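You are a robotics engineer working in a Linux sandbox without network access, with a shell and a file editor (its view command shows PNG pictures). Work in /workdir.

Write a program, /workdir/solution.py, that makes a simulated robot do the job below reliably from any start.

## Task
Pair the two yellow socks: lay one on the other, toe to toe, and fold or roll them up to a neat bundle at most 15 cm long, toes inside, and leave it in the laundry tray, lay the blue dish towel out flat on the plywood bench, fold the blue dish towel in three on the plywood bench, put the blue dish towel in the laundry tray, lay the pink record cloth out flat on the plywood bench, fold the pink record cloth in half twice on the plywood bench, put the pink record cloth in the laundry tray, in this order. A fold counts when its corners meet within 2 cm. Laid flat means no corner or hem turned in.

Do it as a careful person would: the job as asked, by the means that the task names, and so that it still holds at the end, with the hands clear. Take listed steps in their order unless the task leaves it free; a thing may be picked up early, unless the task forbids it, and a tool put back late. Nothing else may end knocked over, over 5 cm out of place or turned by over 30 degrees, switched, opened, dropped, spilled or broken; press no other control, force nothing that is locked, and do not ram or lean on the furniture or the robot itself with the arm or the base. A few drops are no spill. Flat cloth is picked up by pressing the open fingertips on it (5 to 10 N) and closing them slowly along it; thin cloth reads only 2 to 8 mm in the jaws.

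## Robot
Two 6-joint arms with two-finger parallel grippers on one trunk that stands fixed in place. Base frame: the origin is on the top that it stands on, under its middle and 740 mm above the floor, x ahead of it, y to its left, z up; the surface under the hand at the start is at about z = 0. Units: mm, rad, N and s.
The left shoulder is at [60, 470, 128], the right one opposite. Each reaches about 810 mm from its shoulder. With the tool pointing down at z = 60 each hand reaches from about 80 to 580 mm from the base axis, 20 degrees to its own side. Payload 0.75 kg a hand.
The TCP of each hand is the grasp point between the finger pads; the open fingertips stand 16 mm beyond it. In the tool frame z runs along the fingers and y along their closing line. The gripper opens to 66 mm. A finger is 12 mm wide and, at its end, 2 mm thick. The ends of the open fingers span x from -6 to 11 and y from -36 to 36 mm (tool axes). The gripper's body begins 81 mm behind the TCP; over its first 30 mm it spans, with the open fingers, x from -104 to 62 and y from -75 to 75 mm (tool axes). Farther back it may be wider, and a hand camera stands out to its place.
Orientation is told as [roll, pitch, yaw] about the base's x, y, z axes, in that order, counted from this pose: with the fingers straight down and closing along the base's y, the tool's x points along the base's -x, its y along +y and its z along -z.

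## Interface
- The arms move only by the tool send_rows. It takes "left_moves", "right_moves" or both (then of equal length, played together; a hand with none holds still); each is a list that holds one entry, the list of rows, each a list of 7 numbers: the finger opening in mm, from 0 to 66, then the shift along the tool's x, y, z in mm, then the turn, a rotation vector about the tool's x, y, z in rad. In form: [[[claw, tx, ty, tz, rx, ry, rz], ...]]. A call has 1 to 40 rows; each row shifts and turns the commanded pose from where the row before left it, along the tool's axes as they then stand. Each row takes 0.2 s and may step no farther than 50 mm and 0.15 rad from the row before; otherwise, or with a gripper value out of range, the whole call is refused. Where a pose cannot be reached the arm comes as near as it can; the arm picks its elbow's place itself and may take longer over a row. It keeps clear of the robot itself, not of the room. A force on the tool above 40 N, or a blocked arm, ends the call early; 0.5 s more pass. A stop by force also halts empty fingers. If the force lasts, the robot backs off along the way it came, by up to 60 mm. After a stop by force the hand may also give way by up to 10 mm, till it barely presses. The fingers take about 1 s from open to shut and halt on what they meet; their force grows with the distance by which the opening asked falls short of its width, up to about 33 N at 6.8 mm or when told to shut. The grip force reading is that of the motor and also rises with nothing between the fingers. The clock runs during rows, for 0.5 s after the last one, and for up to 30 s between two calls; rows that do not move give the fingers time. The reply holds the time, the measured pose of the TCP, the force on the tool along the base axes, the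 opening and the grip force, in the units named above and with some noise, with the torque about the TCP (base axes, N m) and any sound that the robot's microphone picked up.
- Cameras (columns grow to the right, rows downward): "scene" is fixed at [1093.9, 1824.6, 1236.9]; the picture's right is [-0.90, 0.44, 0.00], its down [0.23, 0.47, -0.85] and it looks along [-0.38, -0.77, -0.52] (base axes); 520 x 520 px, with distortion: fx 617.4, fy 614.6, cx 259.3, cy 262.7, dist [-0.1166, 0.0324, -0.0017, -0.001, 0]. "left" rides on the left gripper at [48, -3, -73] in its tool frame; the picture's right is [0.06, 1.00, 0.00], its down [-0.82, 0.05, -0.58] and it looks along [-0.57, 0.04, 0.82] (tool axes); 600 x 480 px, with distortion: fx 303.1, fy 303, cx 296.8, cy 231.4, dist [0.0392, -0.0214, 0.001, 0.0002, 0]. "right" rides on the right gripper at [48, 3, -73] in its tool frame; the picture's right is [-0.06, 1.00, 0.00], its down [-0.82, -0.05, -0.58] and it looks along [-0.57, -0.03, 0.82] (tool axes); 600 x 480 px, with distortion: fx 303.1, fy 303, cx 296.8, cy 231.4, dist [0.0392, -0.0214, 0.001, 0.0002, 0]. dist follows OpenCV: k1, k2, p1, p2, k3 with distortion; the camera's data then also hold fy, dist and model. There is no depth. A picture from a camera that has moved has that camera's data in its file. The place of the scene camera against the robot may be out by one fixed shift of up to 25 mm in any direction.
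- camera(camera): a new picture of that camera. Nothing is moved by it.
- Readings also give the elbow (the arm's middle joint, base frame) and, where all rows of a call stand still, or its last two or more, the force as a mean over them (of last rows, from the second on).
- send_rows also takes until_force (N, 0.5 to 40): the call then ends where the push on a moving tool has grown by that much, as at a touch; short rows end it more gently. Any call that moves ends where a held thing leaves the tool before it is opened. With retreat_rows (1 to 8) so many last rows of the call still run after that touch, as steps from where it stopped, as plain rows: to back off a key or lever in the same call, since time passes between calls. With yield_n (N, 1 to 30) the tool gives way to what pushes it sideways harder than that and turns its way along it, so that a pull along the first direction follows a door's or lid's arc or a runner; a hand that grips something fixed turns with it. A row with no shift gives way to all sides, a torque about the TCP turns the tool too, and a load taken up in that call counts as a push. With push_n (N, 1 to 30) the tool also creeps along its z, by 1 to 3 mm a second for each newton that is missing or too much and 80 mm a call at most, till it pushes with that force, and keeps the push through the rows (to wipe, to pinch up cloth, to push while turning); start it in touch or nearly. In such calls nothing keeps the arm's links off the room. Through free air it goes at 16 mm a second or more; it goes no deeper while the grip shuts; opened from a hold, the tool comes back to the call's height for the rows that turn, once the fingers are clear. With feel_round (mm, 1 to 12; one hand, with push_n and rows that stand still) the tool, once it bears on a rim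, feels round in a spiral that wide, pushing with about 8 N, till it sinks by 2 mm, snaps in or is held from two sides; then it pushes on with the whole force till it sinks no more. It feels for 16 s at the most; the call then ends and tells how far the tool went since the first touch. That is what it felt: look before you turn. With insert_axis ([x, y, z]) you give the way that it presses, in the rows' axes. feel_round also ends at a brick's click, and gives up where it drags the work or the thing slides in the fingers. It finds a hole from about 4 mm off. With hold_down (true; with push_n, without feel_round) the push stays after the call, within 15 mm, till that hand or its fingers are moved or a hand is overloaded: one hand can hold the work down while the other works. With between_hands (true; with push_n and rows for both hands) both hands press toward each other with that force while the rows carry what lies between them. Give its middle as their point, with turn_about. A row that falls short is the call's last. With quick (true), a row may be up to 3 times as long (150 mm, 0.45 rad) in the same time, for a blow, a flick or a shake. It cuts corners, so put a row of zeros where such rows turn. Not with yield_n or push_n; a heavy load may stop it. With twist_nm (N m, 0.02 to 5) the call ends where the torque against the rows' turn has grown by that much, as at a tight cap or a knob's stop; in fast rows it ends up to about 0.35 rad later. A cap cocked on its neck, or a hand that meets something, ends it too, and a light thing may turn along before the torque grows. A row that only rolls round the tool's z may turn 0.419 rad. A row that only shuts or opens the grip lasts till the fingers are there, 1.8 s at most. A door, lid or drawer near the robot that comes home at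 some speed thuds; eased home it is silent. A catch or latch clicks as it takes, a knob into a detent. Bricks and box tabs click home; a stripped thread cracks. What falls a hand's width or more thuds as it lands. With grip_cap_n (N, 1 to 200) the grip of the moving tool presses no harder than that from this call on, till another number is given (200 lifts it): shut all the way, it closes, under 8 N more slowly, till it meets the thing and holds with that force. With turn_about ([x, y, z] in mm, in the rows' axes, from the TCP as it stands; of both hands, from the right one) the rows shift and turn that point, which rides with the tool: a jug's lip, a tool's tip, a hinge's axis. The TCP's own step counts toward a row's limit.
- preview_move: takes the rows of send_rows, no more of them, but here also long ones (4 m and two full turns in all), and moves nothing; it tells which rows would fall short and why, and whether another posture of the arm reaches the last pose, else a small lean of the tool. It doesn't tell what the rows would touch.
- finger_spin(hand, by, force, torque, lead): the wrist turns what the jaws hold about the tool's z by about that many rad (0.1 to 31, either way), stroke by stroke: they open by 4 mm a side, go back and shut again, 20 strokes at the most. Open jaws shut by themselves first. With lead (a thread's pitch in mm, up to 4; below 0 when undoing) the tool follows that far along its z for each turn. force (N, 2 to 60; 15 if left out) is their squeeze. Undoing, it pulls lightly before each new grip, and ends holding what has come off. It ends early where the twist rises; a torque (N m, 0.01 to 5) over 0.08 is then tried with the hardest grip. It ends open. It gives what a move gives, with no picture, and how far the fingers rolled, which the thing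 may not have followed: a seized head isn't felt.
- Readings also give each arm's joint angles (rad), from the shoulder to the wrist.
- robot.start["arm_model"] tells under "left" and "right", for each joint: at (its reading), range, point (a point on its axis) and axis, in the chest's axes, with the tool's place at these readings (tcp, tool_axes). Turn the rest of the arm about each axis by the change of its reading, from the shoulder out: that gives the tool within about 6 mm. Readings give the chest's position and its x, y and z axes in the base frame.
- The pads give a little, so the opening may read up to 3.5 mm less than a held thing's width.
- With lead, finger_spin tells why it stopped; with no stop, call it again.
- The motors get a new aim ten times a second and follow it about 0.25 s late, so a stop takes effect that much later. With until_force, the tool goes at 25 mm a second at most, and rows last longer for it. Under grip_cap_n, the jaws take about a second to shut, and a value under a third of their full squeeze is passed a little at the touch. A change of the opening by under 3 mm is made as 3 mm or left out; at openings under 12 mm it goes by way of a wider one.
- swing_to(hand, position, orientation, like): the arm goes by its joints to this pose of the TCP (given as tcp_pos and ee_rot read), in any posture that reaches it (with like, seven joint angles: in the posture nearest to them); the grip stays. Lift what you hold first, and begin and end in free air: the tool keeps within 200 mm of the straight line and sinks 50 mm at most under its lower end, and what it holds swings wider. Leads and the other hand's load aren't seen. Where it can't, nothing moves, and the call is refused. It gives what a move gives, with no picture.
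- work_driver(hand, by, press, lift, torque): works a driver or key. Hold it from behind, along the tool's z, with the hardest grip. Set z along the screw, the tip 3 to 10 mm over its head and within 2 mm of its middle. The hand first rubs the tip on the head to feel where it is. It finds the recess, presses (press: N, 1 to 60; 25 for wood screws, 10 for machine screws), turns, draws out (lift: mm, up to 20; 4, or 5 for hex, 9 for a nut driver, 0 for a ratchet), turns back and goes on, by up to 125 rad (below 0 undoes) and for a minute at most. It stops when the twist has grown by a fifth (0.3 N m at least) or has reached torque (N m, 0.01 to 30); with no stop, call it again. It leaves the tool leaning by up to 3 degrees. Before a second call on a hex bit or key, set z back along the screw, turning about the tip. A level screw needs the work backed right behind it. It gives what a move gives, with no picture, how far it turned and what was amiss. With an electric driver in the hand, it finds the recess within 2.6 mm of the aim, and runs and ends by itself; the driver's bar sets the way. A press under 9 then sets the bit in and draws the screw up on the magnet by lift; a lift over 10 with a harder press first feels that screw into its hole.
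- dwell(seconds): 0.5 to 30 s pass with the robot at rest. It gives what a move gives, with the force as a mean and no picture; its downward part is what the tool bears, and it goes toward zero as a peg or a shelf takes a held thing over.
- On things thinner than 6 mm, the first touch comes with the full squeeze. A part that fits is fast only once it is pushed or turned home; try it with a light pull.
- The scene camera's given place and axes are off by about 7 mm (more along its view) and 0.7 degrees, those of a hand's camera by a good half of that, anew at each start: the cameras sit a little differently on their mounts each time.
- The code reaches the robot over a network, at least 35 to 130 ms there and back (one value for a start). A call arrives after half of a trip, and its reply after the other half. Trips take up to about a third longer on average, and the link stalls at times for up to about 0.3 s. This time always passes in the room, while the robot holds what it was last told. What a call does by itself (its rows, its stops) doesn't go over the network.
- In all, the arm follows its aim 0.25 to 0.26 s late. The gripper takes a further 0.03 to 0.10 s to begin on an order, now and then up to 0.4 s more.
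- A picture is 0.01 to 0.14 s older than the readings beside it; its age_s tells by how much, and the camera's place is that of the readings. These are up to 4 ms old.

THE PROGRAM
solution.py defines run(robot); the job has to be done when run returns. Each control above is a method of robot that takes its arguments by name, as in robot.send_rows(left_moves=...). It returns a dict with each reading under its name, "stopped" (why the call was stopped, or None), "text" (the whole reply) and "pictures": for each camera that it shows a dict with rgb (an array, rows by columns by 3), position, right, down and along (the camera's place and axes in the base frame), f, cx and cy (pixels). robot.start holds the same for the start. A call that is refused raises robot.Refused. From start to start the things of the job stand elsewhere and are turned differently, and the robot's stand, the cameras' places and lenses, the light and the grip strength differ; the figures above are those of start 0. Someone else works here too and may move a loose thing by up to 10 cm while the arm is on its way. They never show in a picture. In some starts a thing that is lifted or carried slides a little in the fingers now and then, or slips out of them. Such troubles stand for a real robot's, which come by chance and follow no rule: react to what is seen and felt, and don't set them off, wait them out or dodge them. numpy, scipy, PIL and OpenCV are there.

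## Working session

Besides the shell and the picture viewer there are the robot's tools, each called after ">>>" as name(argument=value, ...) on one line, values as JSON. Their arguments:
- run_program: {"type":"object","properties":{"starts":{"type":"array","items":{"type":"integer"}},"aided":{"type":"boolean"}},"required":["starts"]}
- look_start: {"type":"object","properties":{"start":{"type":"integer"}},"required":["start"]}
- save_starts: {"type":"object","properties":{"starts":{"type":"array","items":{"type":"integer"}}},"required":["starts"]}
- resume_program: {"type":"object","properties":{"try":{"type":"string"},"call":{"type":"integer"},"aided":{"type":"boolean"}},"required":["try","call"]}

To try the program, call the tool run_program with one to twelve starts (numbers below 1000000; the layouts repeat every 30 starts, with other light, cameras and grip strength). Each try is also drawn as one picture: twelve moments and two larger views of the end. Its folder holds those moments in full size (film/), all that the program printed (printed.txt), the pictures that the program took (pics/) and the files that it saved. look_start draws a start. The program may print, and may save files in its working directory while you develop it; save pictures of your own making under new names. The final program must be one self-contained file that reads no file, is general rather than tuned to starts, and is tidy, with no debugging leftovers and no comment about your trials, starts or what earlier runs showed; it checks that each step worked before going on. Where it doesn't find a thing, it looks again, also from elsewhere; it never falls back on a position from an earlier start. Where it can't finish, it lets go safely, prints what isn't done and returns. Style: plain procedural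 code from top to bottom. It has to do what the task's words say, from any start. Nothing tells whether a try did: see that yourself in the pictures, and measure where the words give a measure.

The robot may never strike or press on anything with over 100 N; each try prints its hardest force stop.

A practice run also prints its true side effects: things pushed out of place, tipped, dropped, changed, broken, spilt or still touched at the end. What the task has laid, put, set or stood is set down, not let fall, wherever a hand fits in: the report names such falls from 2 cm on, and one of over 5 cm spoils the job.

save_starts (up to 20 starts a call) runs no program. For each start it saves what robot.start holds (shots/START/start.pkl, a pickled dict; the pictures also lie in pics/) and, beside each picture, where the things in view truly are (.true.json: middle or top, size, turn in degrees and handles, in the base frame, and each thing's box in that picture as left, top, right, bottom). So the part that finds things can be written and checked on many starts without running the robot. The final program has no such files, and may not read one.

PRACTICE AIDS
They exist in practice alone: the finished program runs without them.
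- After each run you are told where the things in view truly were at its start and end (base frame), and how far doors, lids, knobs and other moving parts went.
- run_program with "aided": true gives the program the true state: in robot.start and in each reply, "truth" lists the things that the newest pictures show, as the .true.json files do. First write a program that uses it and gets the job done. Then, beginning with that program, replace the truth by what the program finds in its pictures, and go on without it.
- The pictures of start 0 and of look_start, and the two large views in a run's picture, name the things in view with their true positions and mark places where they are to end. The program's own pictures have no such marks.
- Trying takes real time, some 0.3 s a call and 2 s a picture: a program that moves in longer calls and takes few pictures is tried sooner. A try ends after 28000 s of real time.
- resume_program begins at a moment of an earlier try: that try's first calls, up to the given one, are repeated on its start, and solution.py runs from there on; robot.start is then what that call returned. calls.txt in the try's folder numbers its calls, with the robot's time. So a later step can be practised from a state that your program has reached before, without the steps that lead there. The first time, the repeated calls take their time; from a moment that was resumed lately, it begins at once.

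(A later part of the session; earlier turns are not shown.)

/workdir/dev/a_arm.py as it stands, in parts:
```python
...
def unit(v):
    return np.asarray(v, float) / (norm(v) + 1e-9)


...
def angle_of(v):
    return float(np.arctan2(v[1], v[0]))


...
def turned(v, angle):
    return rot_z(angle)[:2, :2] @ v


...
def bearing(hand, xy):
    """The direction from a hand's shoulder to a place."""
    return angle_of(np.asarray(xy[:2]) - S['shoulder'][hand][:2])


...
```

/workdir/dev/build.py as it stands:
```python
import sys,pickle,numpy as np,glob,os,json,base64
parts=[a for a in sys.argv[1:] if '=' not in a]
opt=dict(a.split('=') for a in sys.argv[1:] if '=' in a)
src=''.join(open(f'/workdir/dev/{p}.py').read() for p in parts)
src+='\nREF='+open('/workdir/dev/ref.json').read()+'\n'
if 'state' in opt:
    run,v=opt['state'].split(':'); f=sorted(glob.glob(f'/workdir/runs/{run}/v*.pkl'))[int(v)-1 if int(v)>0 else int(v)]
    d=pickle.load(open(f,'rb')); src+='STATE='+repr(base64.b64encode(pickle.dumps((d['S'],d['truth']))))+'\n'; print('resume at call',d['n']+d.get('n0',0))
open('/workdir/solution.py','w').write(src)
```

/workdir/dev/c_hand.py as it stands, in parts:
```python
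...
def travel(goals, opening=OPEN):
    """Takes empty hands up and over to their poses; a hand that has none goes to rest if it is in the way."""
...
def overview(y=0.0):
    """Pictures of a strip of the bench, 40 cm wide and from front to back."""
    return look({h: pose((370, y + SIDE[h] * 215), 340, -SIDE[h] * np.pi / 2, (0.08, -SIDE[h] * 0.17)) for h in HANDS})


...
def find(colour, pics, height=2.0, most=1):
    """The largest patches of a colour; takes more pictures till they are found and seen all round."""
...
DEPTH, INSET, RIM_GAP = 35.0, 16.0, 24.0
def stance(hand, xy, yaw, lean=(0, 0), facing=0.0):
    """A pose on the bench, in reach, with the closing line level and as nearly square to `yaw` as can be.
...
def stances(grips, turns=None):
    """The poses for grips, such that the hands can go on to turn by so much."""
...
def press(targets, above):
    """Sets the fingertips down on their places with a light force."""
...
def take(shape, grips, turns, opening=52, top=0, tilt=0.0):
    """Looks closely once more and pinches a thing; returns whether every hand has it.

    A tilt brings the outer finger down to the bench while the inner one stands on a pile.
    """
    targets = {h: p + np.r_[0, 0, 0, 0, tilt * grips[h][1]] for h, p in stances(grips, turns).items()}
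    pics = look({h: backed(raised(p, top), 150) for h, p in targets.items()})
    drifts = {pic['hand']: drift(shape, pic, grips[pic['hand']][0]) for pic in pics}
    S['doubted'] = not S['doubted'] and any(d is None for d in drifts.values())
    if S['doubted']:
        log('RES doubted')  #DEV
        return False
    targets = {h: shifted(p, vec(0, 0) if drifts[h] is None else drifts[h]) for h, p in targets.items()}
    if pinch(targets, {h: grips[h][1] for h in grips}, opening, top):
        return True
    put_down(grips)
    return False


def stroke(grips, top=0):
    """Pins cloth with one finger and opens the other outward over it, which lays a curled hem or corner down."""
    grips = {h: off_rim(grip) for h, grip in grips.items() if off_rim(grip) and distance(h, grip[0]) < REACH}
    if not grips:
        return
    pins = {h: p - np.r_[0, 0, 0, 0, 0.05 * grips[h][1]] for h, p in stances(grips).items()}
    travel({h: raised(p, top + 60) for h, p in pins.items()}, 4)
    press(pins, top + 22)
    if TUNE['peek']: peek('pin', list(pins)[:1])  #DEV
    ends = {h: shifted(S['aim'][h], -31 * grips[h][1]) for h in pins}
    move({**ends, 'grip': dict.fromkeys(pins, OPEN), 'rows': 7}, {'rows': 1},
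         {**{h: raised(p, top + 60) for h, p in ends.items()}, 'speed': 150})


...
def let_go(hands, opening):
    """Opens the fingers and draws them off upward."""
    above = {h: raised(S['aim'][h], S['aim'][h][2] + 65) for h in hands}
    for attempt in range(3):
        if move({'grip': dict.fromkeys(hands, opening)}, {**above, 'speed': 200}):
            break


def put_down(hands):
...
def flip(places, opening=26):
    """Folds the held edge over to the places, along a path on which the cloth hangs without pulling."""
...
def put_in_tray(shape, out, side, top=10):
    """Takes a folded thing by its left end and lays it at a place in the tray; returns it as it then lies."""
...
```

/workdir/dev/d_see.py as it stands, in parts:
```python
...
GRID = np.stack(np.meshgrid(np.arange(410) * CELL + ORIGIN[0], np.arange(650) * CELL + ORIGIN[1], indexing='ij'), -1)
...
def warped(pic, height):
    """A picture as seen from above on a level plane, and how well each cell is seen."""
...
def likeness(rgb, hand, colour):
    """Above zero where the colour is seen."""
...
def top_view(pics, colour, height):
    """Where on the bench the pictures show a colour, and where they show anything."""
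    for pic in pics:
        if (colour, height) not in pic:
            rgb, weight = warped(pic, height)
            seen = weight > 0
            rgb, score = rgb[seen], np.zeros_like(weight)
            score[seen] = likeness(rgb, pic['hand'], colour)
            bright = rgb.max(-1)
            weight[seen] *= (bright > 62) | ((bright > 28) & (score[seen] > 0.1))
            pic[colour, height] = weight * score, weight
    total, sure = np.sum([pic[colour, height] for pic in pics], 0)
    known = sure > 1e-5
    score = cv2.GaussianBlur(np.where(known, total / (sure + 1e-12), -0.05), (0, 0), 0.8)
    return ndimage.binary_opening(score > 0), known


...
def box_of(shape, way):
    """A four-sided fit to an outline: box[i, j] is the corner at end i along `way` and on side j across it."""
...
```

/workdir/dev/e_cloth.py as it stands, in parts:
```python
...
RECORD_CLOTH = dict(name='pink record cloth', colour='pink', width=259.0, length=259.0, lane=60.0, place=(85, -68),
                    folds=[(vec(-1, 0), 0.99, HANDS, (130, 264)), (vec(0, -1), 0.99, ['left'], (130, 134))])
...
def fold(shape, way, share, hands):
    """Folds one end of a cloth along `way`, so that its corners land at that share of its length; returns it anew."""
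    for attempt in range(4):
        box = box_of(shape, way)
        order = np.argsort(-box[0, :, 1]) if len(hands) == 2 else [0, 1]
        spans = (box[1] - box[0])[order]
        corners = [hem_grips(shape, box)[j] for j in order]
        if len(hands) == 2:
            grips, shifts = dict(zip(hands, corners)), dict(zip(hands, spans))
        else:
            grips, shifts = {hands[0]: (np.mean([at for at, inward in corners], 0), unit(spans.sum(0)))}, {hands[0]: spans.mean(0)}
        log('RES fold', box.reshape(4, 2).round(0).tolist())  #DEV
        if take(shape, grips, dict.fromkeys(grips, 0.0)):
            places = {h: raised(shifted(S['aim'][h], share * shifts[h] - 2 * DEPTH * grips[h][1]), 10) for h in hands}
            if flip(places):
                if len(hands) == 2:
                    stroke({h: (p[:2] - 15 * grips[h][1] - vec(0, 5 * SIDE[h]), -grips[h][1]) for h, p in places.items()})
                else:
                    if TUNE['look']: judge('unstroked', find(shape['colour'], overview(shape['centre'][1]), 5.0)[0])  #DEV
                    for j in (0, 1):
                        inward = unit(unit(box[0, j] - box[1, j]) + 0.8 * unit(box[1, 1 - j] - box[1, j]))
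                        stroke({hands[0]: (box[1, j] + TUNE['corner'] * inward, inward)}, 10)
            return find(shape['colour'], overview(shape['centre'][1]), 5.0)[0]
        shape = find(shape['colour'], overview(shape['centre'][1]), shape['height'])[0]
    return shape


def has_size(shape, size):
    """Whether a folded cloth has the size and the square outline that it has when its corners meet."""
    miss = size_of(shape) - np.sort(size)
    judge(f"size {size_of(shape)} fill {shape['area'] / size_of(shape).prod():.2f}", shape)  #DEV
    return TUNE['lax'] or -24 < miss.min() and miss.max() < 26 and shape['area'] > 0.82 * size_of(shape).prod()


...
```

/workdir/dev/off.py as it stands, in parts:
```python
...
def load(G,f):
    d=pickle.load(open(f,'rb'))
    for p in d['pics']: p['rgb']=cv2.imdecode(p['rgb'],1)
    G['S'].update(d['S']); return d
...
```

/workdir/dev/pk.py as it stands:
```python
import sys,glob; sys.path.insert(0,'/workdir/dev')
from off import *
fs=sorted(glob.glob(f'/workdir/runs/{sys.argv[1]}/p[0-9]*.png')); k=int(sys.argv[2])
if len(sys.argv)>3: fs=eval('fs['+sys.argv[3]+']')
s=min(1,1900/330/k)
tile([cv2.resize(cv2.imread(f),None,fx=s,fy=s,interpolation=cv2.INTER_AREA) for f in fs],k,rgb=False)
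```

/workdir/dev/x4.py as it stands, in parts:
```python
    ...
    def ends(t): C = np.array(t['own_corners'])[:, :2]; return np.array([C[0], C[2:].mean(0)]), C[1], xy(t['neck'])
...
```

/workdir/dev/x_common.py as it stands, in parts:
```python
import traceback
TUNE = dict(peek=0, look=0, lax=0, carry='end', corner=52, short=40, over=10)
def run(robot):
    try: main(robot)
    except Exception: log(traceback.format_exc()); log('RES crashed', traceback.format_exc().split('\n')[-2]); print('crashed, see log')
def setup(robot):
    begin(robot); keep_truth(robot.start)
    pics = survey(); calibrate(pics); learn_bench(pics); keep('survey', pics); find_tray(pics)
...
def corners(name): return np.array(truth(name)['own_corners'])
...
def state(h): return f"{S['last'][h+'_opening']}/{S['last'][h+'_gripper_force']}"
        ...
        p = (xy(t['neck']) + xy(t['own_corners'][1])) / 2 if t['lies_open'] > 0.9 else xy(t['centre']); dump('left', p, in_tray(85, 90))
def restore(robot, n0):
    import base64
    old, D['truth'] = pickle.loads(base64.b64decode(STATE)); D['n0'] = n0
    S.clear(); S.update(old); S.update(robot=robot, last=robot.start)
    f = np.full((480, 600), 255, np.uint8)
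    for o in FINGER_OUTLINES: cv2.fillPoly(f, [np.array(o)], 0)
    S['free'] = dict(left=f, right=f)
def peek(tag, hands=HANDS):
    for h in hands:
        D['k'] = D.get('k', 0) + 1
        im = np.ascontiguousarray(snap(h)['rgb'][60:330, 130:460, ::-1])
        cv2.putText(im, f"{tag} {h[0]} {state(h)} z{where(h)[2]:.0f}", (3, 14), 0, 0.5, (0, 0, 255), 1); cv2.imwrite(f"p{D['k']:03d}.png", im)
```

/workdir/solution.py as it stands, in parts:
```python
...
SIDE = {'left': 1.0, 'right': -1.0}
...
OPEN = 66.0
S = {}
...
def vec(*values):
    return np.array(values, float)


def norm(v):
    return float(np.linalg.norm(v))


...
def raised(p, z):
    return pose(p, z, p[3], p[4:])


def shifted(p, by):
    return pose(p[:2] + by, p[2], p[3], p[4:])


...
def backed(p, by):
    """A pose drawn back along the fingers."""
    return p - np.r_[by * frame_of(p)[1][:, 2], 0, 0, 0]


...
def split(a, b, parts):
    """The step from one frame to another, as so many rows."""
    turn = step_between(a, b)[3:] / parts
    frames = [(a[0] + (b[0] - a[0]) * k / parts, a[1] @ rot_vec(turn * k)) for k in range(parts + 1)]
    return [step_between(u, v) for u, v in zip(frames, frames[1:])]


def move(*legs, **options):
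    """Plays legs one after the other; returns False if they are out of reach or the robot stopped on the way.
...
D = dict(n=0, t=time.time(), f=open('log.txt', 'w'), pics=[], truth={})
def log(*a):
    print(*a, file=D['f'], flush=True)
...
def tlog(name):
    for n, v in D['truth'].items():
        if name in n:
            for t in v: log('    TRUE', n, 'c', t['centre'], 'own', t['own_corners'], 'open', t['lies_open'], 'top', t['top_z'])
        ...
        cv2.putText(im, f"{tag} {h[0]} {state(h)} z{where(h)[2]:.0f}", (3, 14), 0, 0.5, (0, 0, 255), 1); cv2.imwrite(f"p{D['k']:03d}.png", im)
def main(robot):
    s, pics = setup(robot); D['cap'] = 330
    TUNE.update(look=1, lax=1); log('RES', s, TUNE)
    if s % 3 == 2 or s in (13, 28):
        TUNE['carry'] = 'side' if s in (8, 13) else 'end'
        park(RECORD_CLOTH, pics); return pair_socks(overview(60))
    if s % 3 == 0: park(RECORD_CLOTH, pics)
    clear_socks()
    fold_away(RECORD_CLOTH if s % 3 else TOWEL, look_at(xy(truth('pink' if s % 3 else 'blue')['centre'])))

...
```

```bash
cd /workdir; python3 - <<'P'
import re
def sub(f,a,b,n=1):
    s=open(f).read(); assert s.count(a)>=1,(f,a); open(f,'w').write(s.replace(a,b) if n==0 else s.replace(a,b,n))
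sub('dev/d_see.py','''    for pic in pics:
        if (colour, height) not in pic:
            rgb, weight = warped(pic, height)
            seen = weight > 0
            rgb, score = rgb[seen], np.zeros_like(weight)
            score[seen] = likeness(rgb, pic['hand'], colour)
            bright = rgb.max(-1)
            weight[seen] *= (bright > 62) | ((bright > 28) & (score[seen] > 0.1))
            pic[colour, height] = weight * score, weight
    total, sure = np.sum([pic[colour, height] for pic in pics], 0)
''','''    total, sure = np.zeros((2, *GRID.shape[:2]))
    for pic in pics:
        rgb, weight = warped(pic, height)
        seen = weight > 0
        score, bright = likeness(rgb[seen], pic['hand'], colour), rgb[seen].max(-1)
        weight = weight[seen] * ((bright > 62) | ((bright > 28) & (score > 0.1)))
        total[seen] += weight * score
        sure[seen] += weight
''')
sub('dev/c_hand.py','''def stroke(grips, top=0):''','''def tilted(p, by):
    return p + np.r_[0, 0, 0, 0, by]


def stroke(grips, top=0, ramp=0.0):''')
sub('dev/c_hand.py','''    pins = {h: p - np.r_[0, 0, 0, 0, 0.05 * grips[h][1]] for h, p in stances(grips).items()}''','''    pins = {h: tilted(p, (-0.05 - ramp) * grips[h][1]) for h, p in stances(grips).items()}''')
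sub('dev/c_hand.py','''    ends = {h: shifted(S['aim'][h], -31 * grips[h][1]) for h in pins}
    move({**ends, 'grip': dict.fromkeys(pins, OPEN), 'rows': 7}, {'rows': 1},
         {**{h: raised(p, top + 60) for h, p in ends.items()}, 'speed': 150})''','''    ends = {h: tilted(shifted(S['aim'][h], -31 * grips[h][1]), ramp * grips[h][1]) for h in pins}
    if TUNE['peek']:  #DEV
        move({**{h: (S['aim'][h] + p) / 2 for h, p in ends.items()}, 'grip': dict.fromkeys(pins, 35), 'rows': 4}); peek('half', list(pins)[:1])  #DEV
        move({**ends, 'grip': dict.fromkeys(pins, OPEN), 'rows': 4}); peek('swept', list(pins)[:1])  #DEV
    move({**ends, 'grip': dict.fromkeys(pins, OPEN), 'rows': 7}, {'rows': 1},
         {**{h: raised(p, top + 60) for h, p in ends.items()}, 'speed': 150})
    if TUNE['peek']: peek('up', list(pins)[:1])  #DEV''')
sub('dev/c_hand.py','''    above = {h: raised(S['aim'][h], S['aim'][h][2] + 65) for h in hands}
''','''    above = {h: backed(S['aim'][h], 65) for h in hands}
    if TUNE['peek']: peek('held', list(hands)[:1]); move({'grip': dict.fromkeys(hands, opening)}); peek('open', list(hands)[:1])  #DEV
''')
sub('dev/c_hand.py','''        if move({'grip': dict.fromkeys(hands, opening)}, {**above, 'speed': 200}):
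            break
''','''        if move({'grip': dict.fromkeys(hands, opening)}, {**above, 'speed': 200}):
            break
    if TUNE['peek']: peek('off', list(hands)[:1]); tlog(TUNE['peek'])  #DEV
''')
sub('dev/c_hand.py',"p + np.r_[0, 0, 0, 0, tilt * grips[h][1]] for h, p in stances(grips, turns)","tilted(p, tilt * grips[h][1]) for h, p in stances(grips, turns)")
sub('dev/e_cloth.py','''        if take(shape, grips, dict.fromkeys(grips, 0.0)):
            places = {h: raised(shifted(S['aim'][h], share * shifts[h] - 2 * DEPTH * grips[h][1]), 10) for h in hands}
            if flip(places):
                if len(hands) == 2:
                    stroke({h: (p[:2] - 15 * grips[h][1] - vec(0, 5 * SIDE[h]), -grips[h][1]) for h, p in places.items()})
                else:
''','''        if take(shape, grips, dict.fromkeys(grips, 0.0), 52 if len(hands) == 2 else TUNE['open2'], 0, 0 if len(hands) == 2 else TUNE['tilt2']):
            places = {h: raised(shifted(S['aim'][h], share * shifts[h] - 2 * DEPTH * grips[h][1]), 10) for h in hands}
            if flip({h: tilted(p, -TUNE['tilt'] * grips[h][1]) for h, p in places.items()}):
                if len(hands) == 2 or not TUNE['corner']:
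                    stroke({h: (p[:2] - TUNE['pin'] * grips[h][1] - vec(0, 5 * SIDE[h]), -grips[h][1]) for h, p in places.items()}, 0, TUNE['ramp'])
                else:
''')
sub('dev/x_common.py',"over=10)","over=10, tilt=0, ramp=0, pin=15, open2=52, tilt2=0)")
sub('dev/x_common.py','''def restore(robot, n0):
    import base64
    old, D['truth'] = pickle.loads(base64.b64decode(STATE)); D['n0'] = n0
''','''def restore(robot):
    import base64
    key = min(STATE, key=lambda k: norm(STATE[k][1] - vec(*robot.start['left_tcp_pos'], *robot.start['right_tcp_pos'])) + abs(STATE[k][2] - robot.start['time_s']))
    old, D['truth'], D['n0'], pics = pickle.loads(base64.b64decode(STATE[key][0])); log('RES restored', key, 'wall', time.strftime('%H:%M:%S'))
    for p in pics: p['rgb'] = cv2.imdecode(p['rgb'], 1)
''')
sub('dev/x_common.py','''    S['free'] = dict(left=f, right=f)
''','''    S['free'] = dict(left=f, right=f); return key, pics
''')
sub('dev/x_common.py',"    except Exception: log(traceback.format_exc()); log('RES crashed', traceback.format_exc().split('\\n')[-2]); print('crashed, see log')","    except Exception: log(traceback.format_exc()); log('RES crashed', traceback.format_exc().split('\\n')[-2]); print('crashed, see log')\n    log('RES end wall', time.strftime('%H:%M:%S'))")
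open('dev/build.py','w').write('''import sys,pickle,numpy as np,glob,os,json,base64,re,cv2
parts=[a for a in sys.argv[1:] if '=' not in a]
if len(parts)==1: parts='a_arm b_cam d_see c_hand e_cloth f_sock z_dev x_common'.split()+parts
opt=dict(a.split('=',1) for a in sys.argv[1:] if '=' in a)
src=''.join(open(f'/workdir/dev/{p}.py').read() for p in parts)
src+='\\nREF='+open('/workdir/dev/ref.json').read()+'\\n'
if 'state' in opt:
    st={}
    for key in opt['state'].split(','):
        run,v=key.split(':'); f=sorted(glob.glob(f'/workdir/runs/{run}/v*.pkl'))[int(v)-1 if int(v)>0 else int(v)]
        d=pickle.load(open(f,'rb')); n=d['n']+d.get('n0',0)
        t=[float(l.split()[1]) for l in open(f'/workdir/runs/{run}/calls.txt') if l.split()[0]==str(n)]
        st[key]=(base64.b64encode(pickle.dumps((d['S'],d['truth'],n,[]))),np.r_[d['S']['sent']['left'][0],d['S']['sent']['right'][0]].round().tolist(),t[0]); print(key,'resume at call',n,t)
    src+='STATE='+repr(st)+'\\n'
if 'tune' in opt: src+='TUNE.update('+opt['tune']+')\\n'
open('/workdir/solution.py','w').write(src)
''')
open('dev/x8.py','w').write('''def main(robot):
    key, pics = restore(robot); TUNE.update(lax=1); log('RES', TUNE)
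    cloth = RECORD_CLOTH
    shape = find('pink', overview(60))[0]
    for way, share, hands, size in cloth['folds'][TUNE.get('first', 0):TUNE.get('last', 9)]:
        shape = fold(shape, way, share, hands); has_size(shape, size)
    if TUNE.get('last', 9) > 2:
        has_size(put_in_tray(shape, *cloth['place']), size)
''')
P
python3 dev/build.py x8 state=017_start7:17,017_start1:26 tune="peek='pink',tilt=0.6,ramp=0.35,pin=20,tilt2=0.1,open2=56,corner=0,last=2"
```

```text
017_start7:17 resume at call 103 [166.8]
017_start1:26 resume at call 150 [256.8]
```

>>> resume_program(try="017_start7", call=103, aided=true)

```text
start 7: the program ran to its end; ended at 223 s after 63 calls; force stops 1, the hardest at 40 N; side effects: none; picture: runs/018_start7/film.png
truly, at the start (base frame, mm): wash tray top [501.0, 439.0, 4.0], turned 95.0 degrees; yellow sock middle [525.0, 51.0, 3.0], its own corners (two of the hem, then the upper outer ends) [[610.0, 216.0, 6.0], [445.0, 77.0, 2.0], [493.0, -142.0, 3.0], [566.0, -121.0, 6.0]], the middle of its top edge [543.0, 75.0, 2.0], 100% lying open; yellow sock middle [211.0, 156.0, 14.0], its own corners (two of the hem, then the upper outer ends) [[163.0, 184.0, 7.0], [262.0, 130.0, 1.0], [279.0, 177.0, 2.0], [266.0, 115.0, 13.0]], the middle of its top edge [179.0, 146.0, 22.0], 38% lying open; blue dish towel middle [578.0, -303.0, 24.0], its own corners [[550.0, -447.0, 1.0], [510.0, -336.0, 1.0], [518.0, -180.0, 1.0], [544.0, -315.0, 45.0]], 21% lying open; plywood bench top [310.0, 50.0, 0.0], turned 90.0 degrees; pink record cloth middle [358.0, -278.0, 14.0], its own corners [[409.0, -364.0, 1.0], [386.0, -307.0, 1.0], [420.0, -170.0, 1.0], [344.0, -284.0, 41.0]], 31% lying open; laundry tray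 middle [501.0, 439.0, 18.0], turned 95.0 degrees
truly, at the end (base frame, mm): blue dish towel middle [578.0, -303.0, 24.0], its own corners [[550.0, -447.0, 1.0], [510.0, -336.0, 1.0], [518.0, -180.0, 1.0], [544.0, -315.0, 45.0]], 21% lying open; plywood bench top [310.0, 50.0, 0.0], turned 90.0 degrees; pink record cloth middle [274.0, -8.0, 6.0], its own corners [[240.0, -83.0, 7.0], [228.0, -92.0, 8.0], [227.0, -104.0, 1.0], [194.0, 72.0, 1.0]], 35% lying open
```

>>> resume_program(try="017_start1", call=150, aided=true)

```text
start 1: the program ran to its end; ended at 346 s after 98 calls; force stops 3, the hardest at 40 N; side effects: none; picture: runs/019_start1/film.png
truly, at the start (base frame, mm): wash tray top [484.0, 447.0, 4.0], turned 89.0 degrees; yellow sock middle [315.0, 64.0, 3.0], its own corners (two of the hem, then the upper outer ends) [[381.0, -108.0, 6.0], [232.0, 45.0, 2.0], [302.0, 258.0, 2.0], [372.0, 230.0, 6.0]], the middle of its top edge [330.0, 37.0, 2.0], 100% lying open; yellow sock middle [182.0, 188.0, 14.0], its own corners (two of the hem, then the upper outer ends) [[134.0, 213.0, 8.0], [235.0, 166.0, 1.0], [249.0, 213.0, 2.0], [240.0, 151.0, 13.0]], the middle of its top edge [151.0, 176.0, 22.0], 38% lying open; blue dish towel middle [578.0, -303.0, 24.0], its own corners [[550.0, -447.0, 1.0], [510.0, -336.0, 1.0], [518.0, -180.0, 1.0], [544.0, -315.0, 45.0]], 21% lying open; plywood bench top [310.0, 50.0, 0.0], turned 90.0 degrees; pink record cloth middle [273.0, -266.0, 16.0], its own corners [[313.0, -353.0, 1.0], [290.0, -291.0, 1.0], [306.0, -155.0, 1.0], [298.0, -281.0, 20.0]], 26% lying open; laundry tray middle [484.0, 447.0, 18.0], turned 89.0 degrees
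truly, at the end (base frame, mm): wash tray top [484.0, 447.0, 4.0], turned 89.0 degrees; yellow sock middle [561.0, 534.0, 14.0], its own corners (two of the hem, then the upper outer ends) [[590.0, 552.0, 5.0], [553.0, 516.0, 20.0], [480.0, 528.0, 9.0], [535.0, 548.0, 5.0]], the middle of its top edge [590.0, 573.0, 9.0], 40% lying open; yellow sock middle [566.0, 516.0, 34.0], its own corners (two of the hem, then the upper outer ends) [[534.0, 486.0, 25.0], [610.0, 549.0, 19.0], [576.0, 581.0, 25.0], [629.0, 546.0, 26.0]], the middle of its top edge [562.0, 500.0, 39.0], 33% lying open; blue dish towel middle [578.0, -303.0, 24.0], its own corners [[550.0, -447.0, 1.0], [510.0, -336.0, 1.0], [518.0, -180.0, 1.0], [544.0, -315.0, 45.0]], 21% lying open; plywood bench top [310.0, 50.0, 0.0], turned 90.0 degrees; pink record cloth middle [264.0, 30.0, 5.0], its own corners [[254.0, -47.0, 3.0], [223.0, -45.0, 19.0], [213.0, -64.0, 1.0], [177.0, 108.0, 1.0]], 35% lying open
```

```bash
cd /workdir; for d in 018_start7 019_start1; do grep -E "RES|TRUE|force|Error" runs/$d/log.txt | grep -v "^\[.*rows=[0-9]* t=[0-9.]* real=[0-9]*  |" | cut -c1-240; done; python3 dev/pk.py 018_start7 7; cp pics/v.png pics/w.png;  python3 dev/pk.py 019_start1 7; python3 -c "
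import cv2,numpy as np
a=cv2.imread('pics/w.png');b=cv2.imread('pics/v.png');cv2.imwrite('pics/v.png',np.vstack([a,b]))"
```

```text
RES restored 017_start7:17 wall 12:31:28
RES {'peek': 'pink', 'look': 0, 'lax': 1, 'carry': 'end', 'corner': 0, 'short': 40, 'over': 10, 'tilt': 0.6, 'ramp': 0.35, 'pin': 20, 'open2': 56, 'tilt2': 0.1, 'last': 2}
RES fold [[447.0, 194.0], [476.0, -67.0], [194.0, 159.0], [218.0, -103.0]]
RES pinch 52 {'left': 'err=[-2. -1.] z=4 F=8.0 -> 2.4/4.0 off=[-4.  4.] lean=[ 0.02 -0.18]', 'right': 'err=[-1. -1.] z=1 F=12.6 -> 1.9/19.1 off=[-3. -3.] lean=[-0.03  0.18]'}
RES down {'left': array([1., 1., 2.]), 'right': array([1., 0., 3.])}
    TRUE pink record cloth c [269.0, 36.0, 2.0] own [[202.0, 160.0, 11.0], [224.0, -90.0, 9.0], [223.0, -101.0, 1.0], [196.0, 155.0, 1.0]] open 0.51 top 17.0
RES size [133.34 269.58] fill 0.97 sides [[130.0, 131.0], [259.0, 271.0]] off [[7, 2], [2, 12], [2, 0], [1, -3]] view 7 t 196.5 [[205, 160, 10], [222, -88, 7], [222, -100, 1], [199, 155, 1]] open 0.51 top 15.0
RES fold [[198.0, 158.0], [327.0, 181.0], [220.0, -100.0], [349.0, -89.0]]
[40] rows=12 t=202.3 real=864 stopped in row 4 (left hand): the force on the tool passed its limit at 40 N (the readings are from after the stop); the commanded pose is now the measured one stops so far: 1, the hardest at 40 N stopped in ro
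RES pinch 56 {'left': 'err=[1. 2.] z=4 F=13.4 -> 1.5/32.8 off=[-0.  5.] lean=[ 0.01 -0.1 ]'}
RES down {'left': array([ 3., -1.,  5.])}
    TRUE pink record cloth c [272.0, -10.0, 6.0] own [[236.0, -84.0, 6.0], [224.0, -93.0, 7.0], [223.0, -105.0, 1.0], [193.0, 71.0, 1.0]] open 0.35 top 35.0
RES size [141.75 208.43] fill 0.80 sides [[148.0, 124.0], [210.0, 155.0]] off [[13, 22], [1, 13], [0, 1], [-11, -32]] view 11 t 222.9 [[240, -83, 7], [228, -92, 8], [227, -104, 1], [194, 72, 1]] open 0.35 top 34.0
RES end wall 12:35:59
RES restored 017_start1:26 wall 12:53:52
RES {'peek': 'pink', 'look': 0, 'lax': 1, 'carry': 'end', 'corner': 0, 'short': 40, 'over': 10, 'tilt': 0.6, 'ramp': 0.35, 'pin': 20, 'open2': 56, 'tilt2': 0.1, 'last': 2}
RES fold [[445.0, 193.0], [462.0, -66.0], [185.0, 168.0], [203.0, -93.0]]
RES pinch 52 {'left': 'err=[-0.  0.] z=4 F=11.5 -> 1.7/26.9 off=[-2.  2.] lean=[ 0.02 -0.18]', 'right': 'err=[ 3. -1.] z=2 F=8.8 -> 2.0/15.5 off=[-2. -5.] lean=[-0.02  0.18]'}
RES down {'left': array([2., 1., 4.]), 'right': array([ 0., -0.,  2.])}
    TRUE pink record cloth c [258.0, 45.0, 2.0] own [[207.0, 168.0, 18.0], [222.0, -74.0, 19.0], [208.0, -93.0, 2.0], [186.0, 168.0, 1.0]] open 0.51 top 19.0
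RES size [132.77 270.1 ] fill 0.98 sides [[130.0, 131.0], [259.0, 271.0]] off [[17, 0], [8, 16], [-1, 0], [-2, -1]] view 7 t 288.4 [[205, 167, 18], [218, -76, 18], [209, -92, 1], [186, 166, 1]] open 0.51 top 18.0
RES fold [[188.0, 167.0], [318.0, 184.0], [210.0, -92.0], [340.0, -86.0]]
[41] rows=13 t=294.0 real=1131 stopped in row 3 (left hand): the force on the tool passed its limit at 40 N (the readings are from after the stop); the commanded pose is now the measured one stops so far: 1, the hardest at 40 N stopped in r
RES pinch 56 {'left': 'err=[-0.  1.] z=4 F=17.5 -> 0.0/24.4 off=[-1.  4.] lean=[ 0.01 -0.1 ]'}
    TRUE pink record cloth c [258.0, 47.0, 2.0] own [[203.0, 171.0, 19.0], [218.0, -75.0, 19.0], [209.0, -92.0, 2.0], [186.0, 169.0, 1.0]] open 0.51 top 19.0
RES fold [[187.0, 171.0], [316.0, 186.0], [210.0, -91.0], [340.0, -84.0]]
[58] rows=12 t=309.7 real=1180 stopped in row 4 (left hand): the force on the tool passed its limit at 40 N (the readings are from after the stop); the commanded pose is now the measured one stops so far: 2, the hardest at 40 N stopped in r
RES pinch 56 {'left': 'err=[-0.  2.] z=4 F=18.4 -> 0.0/22.6 off=[-1. 12.] lean=[ 0.01 -0.1 ]'}
    TRUE pink record cloth c [260.0, 66.0, 2.0] own [[207.0, 191.0, 18.0], [222.0, -55.0, 18.0], [213.0, -73.0, 2.0], [188.0, 185.0, 1.0]] open 0.51 top 18.0
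RES fold [[186.0, 184.0], [315.0, 204.0], [213.0, -71.0], [343.0, -61.0]]
[75] rows=13 t=324.5 real=1237 stopped in row 5 (left hand): the force on the tool passed its limit at 40 N (the readings are from after the stop); the commanded pose is now the measured one stops so far: 3, the hardest at 40 N stopped in r
RES pinch 56 {'left': 'err=[-1.  1.] z=5 F=11.2 -> 1.4/30.5 off=[-2.  8.] lean=[ 0.01 -0.1 ]'}
RES down {'left': array([ 1., -1.,  5.])}
    TRUE pink record cloth c [264.0, 29.0, 6.0] own [[255.0, -46.0, 3.0], [223.0, -46.0, 19.0], [213.0, -64.0, 1.0], [177.0, 107.0, 1.0]] open 0.35 top 30.0
RES size [148.81 201.8 ] fill 0.77 sides [[150.0, 125.0], [205.0, 155.0]] off [[39, 15], [8, 17], [-2, -2], [-18, -34]] view 19 t 345.6 [[254, -47, 3], [223, -45, 19], [213, -64, 1], [177, 108, 1]] open 0.35 top 29.0
RES end wall 13:00:15
```

View /workdir/pics/v.png

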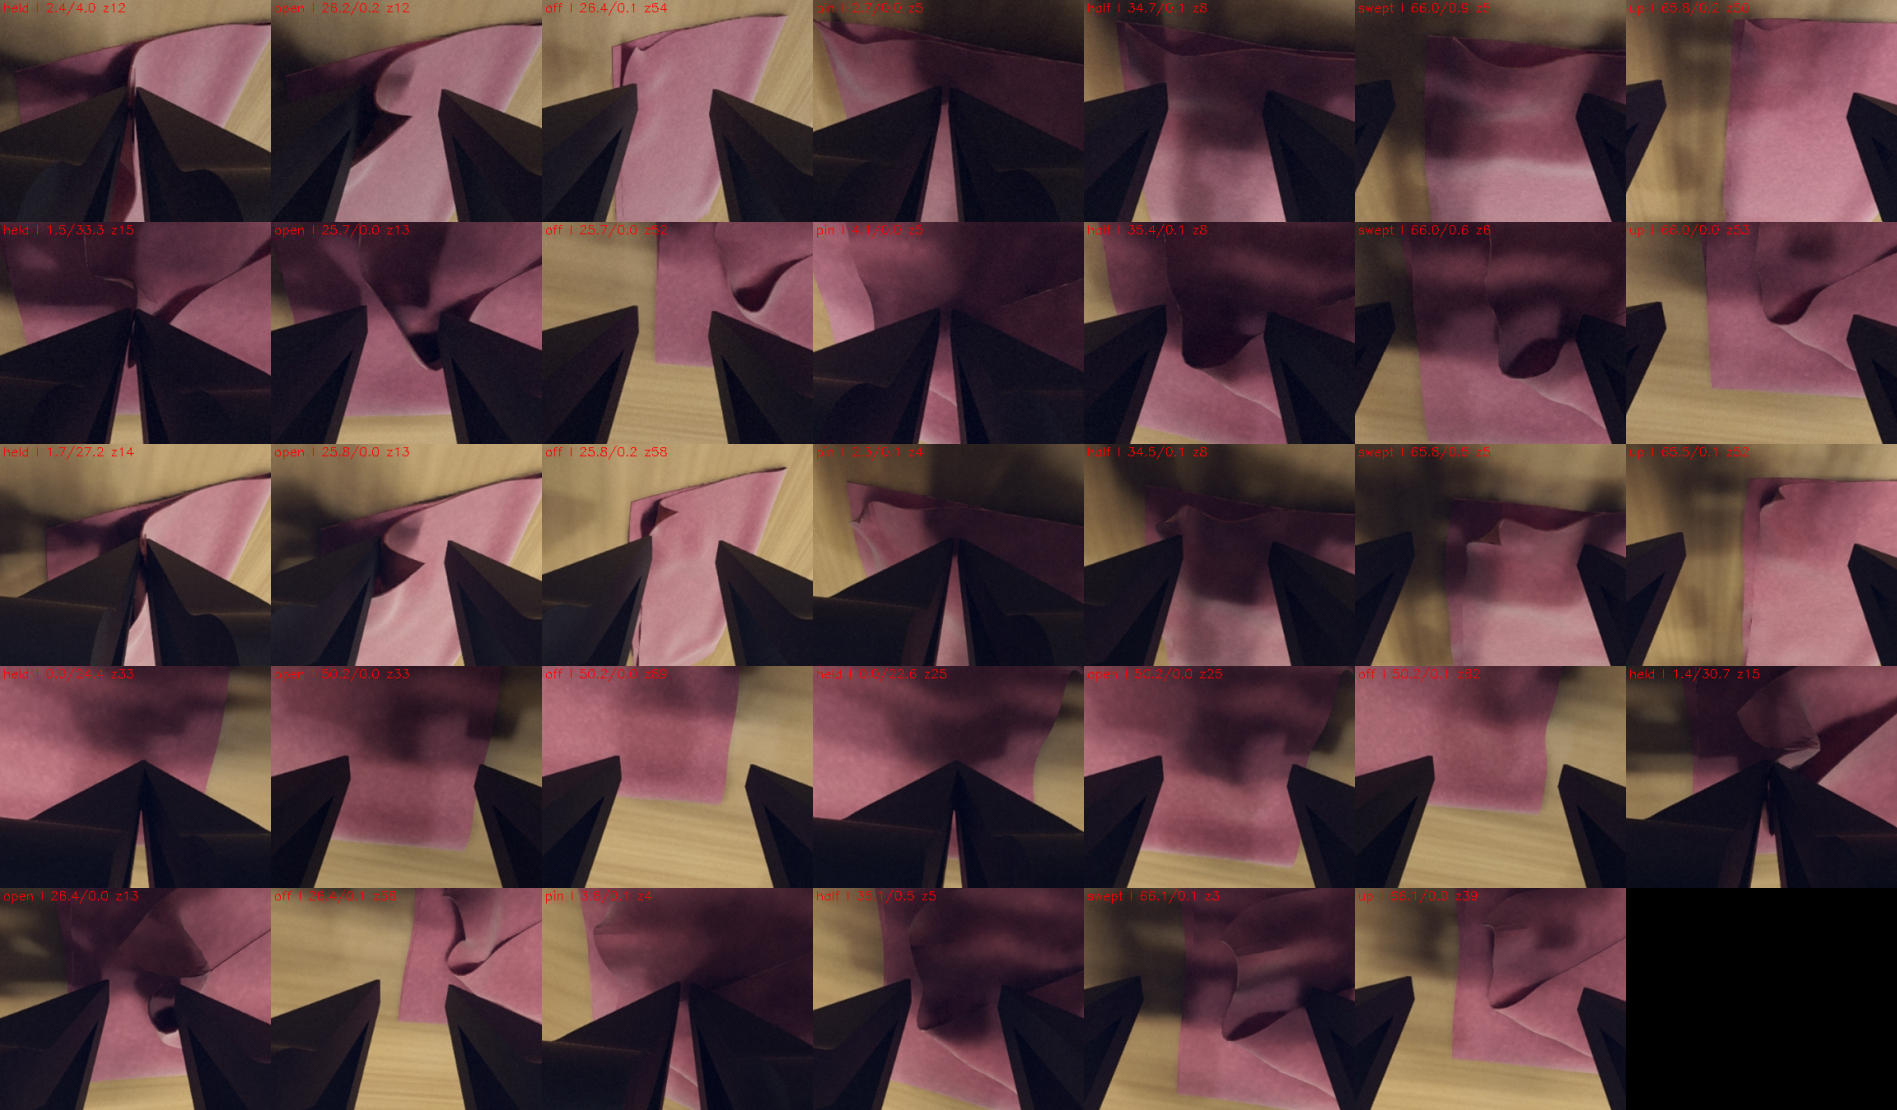

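```bash
cd /workdir; grep -A3 "^\[38\]" runs/018_start7/log.txt | cut -c1-700 | sed 's/stopped in row.*stops so far//' ; cat > dev/x9.py <<'P'
def try_pinch(plans):
    """plans: hand -> (edge point, inward, outer finger's depth, opening, share of the sweep made by the outer finger, tilt, turn)"""
    T, sweep, op = {}, {}, {}
    for h, (edge, inward, outer, opening, share, tilt, turn) in plans.items():
        d = turned(inward, turn)
        mid = edge + (outer + opening / 2) * inward if not turn else edge + outer * inward
        T[h] = tilted(stance(h, mid, angle_of(d) + np.pi / 2, facing=bearing(h, mid)), tilt * d); sweep[h] = (share - 0.5) * opening * d; op[h] = opening
    travel({h: raised(p, 70) for h, p in T.items()}); move({'grip': op, **{h: raised(p, 60) for h, p in T.items()}})
    press(T, 16)
    if TUNE['more']: move({h: raised(S['aim'][h], S['aim'][h][2] - TUNE['more']) for h in T}, {'rows': 1})
    F = {h: S['last'][h + '_contact_force'][2] for h in T}; peek('on', T)
    shut = {h: shifted(S['aim'][h], sweep[h]) for h in T}; closed = dict.fromkeys(T, 0)
    ok = move({**shut, 'grip': closed, 'rows': TUNE['rows']}, {'rows': 2})
    move({'grip': closed}, {**{h: raised(p, 45) for h, p in shut.items()}, 'speed': 60}, {'rows': 1}); peek('up', T)
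    log('RES try', ok, {h: (plans[h][2:], F[h], state(h)) for h in T}, corners('pink')[:, 2])
    move({**{h: raised(p, 8) for h, p in shut.items()}, 'speed': 100}); move({'grip': dict.fromkeys(T, 40)}, {h: raised(p, 70) for h, p in shut.items()})
def main(robot):
    key, pics = restore(robot); TUNE.update(lax=1, more=0, rows=8, tilt=0.6, nostroke=1); log('RES', TUNE)
    shape = fold(find('pink', overview(60))[0], *RECORD_CLOTH['folds'][0][:3]); has_size(shape, (1, 1))
    b = box_of(shape, vec(1, 0)); X, Y = unit(b[1, 0] - b[0, 0]), unit(b[0, 1] - b[0, 0])
    ends = lambda s: dict(left=(b[0, 1] + s * (b[1, 1] - b[0, 1]), -Y), right=(b[0, 0] + s * (b[1, 0] - b[0, 0]), Y))
    e = ends(0.35); try_pinch(dict(left=(*e['left'], 5, 44, 0.5, 0, 0), right=(*e['right'], 5, 60, 1, 0, 0)))
    e = ends(0.72); try_pinch(dict(left=(*e['left'], 8, 44, 0.5, 0, 1.57), right=(*e['right'], -12, 66, 1, 0.04, 0)))
    TUNE['more'] = 6
    for s, V in ((0.3, (5, 50, 0.5, 0, 0)), (0.7, (-10, 66, 0.5, 0.03, 0))):
        try_pinch({'left' if s > 0.5 else 'right': (b[0, 0] + s * (b[0, 1] - b[0, 0]), X, *V)})
P
python3 - <<'P'
def sub(f,a,b):
    s=open(f).read(); assert a in s,(f,a); open(f,'w').write(s.replace(a,b,1))
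sub('/workdir/dev/e_cloth.py',"                if len(hands) == 2 or not TUNE['corner']:","                if TUNE.get('nostroke'): pass\n                elif len(hands) == 2 or not TUNE['corner']:")
P
python3 dev/build.py x9 state=017_start7:17,017_start1:26
```

```text
[38] rows=1 t=199.9 real=853  | l [260. 163.  24.] [ 0.08  0.02 -0.1 ] lag[2. 3. 3.] Fz=2.5 op=55.8/0.0
[39] rows=3 t=201.1 real=857  | l [260. 163.   4.] [ 0.08  0.02 -0.1 ] lag[3. 3. 5.] Fz=13.4 op=56.3/1.4
[40] rows=12 t=202.3 real=864 : 1, the hardest at 40 N stopped in row 4 (left hand): the force on the tool passed its limit at 40 N (the readings are from after the stop); the commanded pose is now the measured one | l [260. 165.   3.] [ 0.1   0.01 -0.08] lag[ -1.  33. -31.] Fz=1.7 op=33.2/0.0
[41] rows=5 t=204.2 real=876  stops so far: 1, the hardest at 40 N | l [261. 138.  35.] [ 0.09  0.01 -0.09] lag[-0.  6.  1.] Fz=-0.2 op=1.5/32.8
017_start7:17 resume at call 103 [166.8]
017_start1:26 resume at call 150 [256.8]
```

>>> resume_program(try="017_start7", call=103, aided=true)

```text
start 7: the program ran to its end; ended at 238 s after 66 calls; force stops 0; side effects: none; picture: runs/020_start7/film.png
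truly, at the start (base frame, mm): wash tray top [501.0, 439.0, 4.0], turned 95.0 degrees; yellow sock middle [525.0, 51.0, 3.0], its own corners (two of the hem, then the upper outer ends) [[610.0, 216.0, 6.0], [445.0, 77.0, 2.0], [493.0, -142.0, 3.0], [566.0, -121.0, 6.0]], the middle of its top edge [543.0, 75.0, 2.0], 100% lying open; yellow sock middle [211.0, 156.0, 14.0], its own corners (two of the hem, then the upper outer ends) [[163.0, 184.0, 7.0], [262.0, 130.0, 1.0], [279.0, 177.0, 2.0], [266.0, 115.0, 13.0]], the middle of its top edge [179.0, 146.0, 22.0], 38% lying open; blue dish towel middle [578.0, -303.0, 24.0], its own corners [[550.0, -447.0, 1.0], [510.0, -336.0, 1.0], [518.0, -180.0, 1.0], [544.0, -315.0, 45.0]], 21% lying open; plywood bench top [310.0, 50.0, 0.0], turned 90.0 degrees; pink record cloth middle [358.0, -278.0, 14.0], its own corners [[409.0, -364.0, 1.0], [386.0, -307.0, 1.0], [420.0, -170.0, 1.0], [344.0, -284.0, 41.0]], 31% lying open; laundry tray middle [501.0, 439.0, 18.0], turned 95.0 degrees
truly, at the end (base frame, mm): blue dish towel middle [578.0, -303.0, 24.0], its own corners [[550.0, -447.0, 1.0], [510.0, -336.0, 1.0], [518.0, -180.0, 1.0], [544.0, -315.0, 45.0]], 21% lying open; plywood bench top [310.0, 50.0, 0.0], turned 90.0 degrees; pink record cloth middle [251.0, 56.0, 4.0], its own corners [[167.0, 167.0, 4.0], [213.0, -56.0, 11.0], [218.0, -85.0, 3.0], [161.0, 138.0, 1.0]], 49% lying open
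```

```bash
cd /workdir; cat > dev/r.sh <<'P'
#!/bin/bash
cd /workdir; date; d=${2:-$(ls -t runs | head -1)}; echo $d; grep -E "RES|TRUE|stopped in|Error|File" runs/$d/log.txt | grep -v "RES down\|RES {" | sed 's/: the force on the tool.*//' | cut -c1-250; python3 dev/pk.py $d ${1:-6} 2>/dev/null
P
chmod +x dev/r.sh; dev/r.sh 6
```

```text
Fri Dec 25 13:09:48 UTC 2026
020_start7
RES restored 017_start7:17 wall 13:03:37
RES fold [[446.0, 194.0], [476.0, -67.0], [194.0, 160.0], [218.0, -103.0]]
RES pinch 52 {'left': 'err=[-0. -1.] z=4 F=8.2 -> 1.5/14.0 off=[-5.  2.] lean=[ 0.02 -0.18]', 'right': 'err=[-1. -2.] z=2 F=11.7 -> 1.5/26.0 off=[-5.  1.] lean=[-0.02  0.18]'}
RES size [131.91 270.77] fill 0.98 sides [[128.0, 130.0], [264.0, 269.0]] off [[10, 7], [-1, 15], [1, 1], [1, -9]] view 7 t 187.1 [[200, 167, 5], [223, -87, 8], [225, -101, 1], [191, 151, 1]] open 0.51 top 15.0
RES try True {'left': ((5, 44, 0.5, 0, 0), 9.3, '1.7/33.1'), 'right': ((5, 60, 1, 0, 0), 12.8, '2.2/32.8')} [55. 68. 30.  1.]
RES try True {'left': ((8, 44, 0.5, 0, 1.57), 14.1, '1.9/32.6'), 'right': ((-12, 66, 1, 0.04, 0), 12.8, '3.2/27.9')} [ 1. 17.  1.  1.]
RES try True {'right': ((5, 50, 0.5, 0, 0), 22.3, '0.0/20.3')} [ 8. 10.  4.  1.]
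[62] rows=10 t=233.4 real=307 stopped in row 4 (left hand): the held thing left the tool; the commanded pose is now the measured one stopped in row 4 (left hand): the held thing left the tool; the commanded pose is now the measured one | l [216.  82.
RES try False {'left': ((-10, 66, 0.5, 0.03, 0), 23.3, '8.8/30.5')} [ 7. 10.  3. 20.]
RES end wall 13:09:16
```

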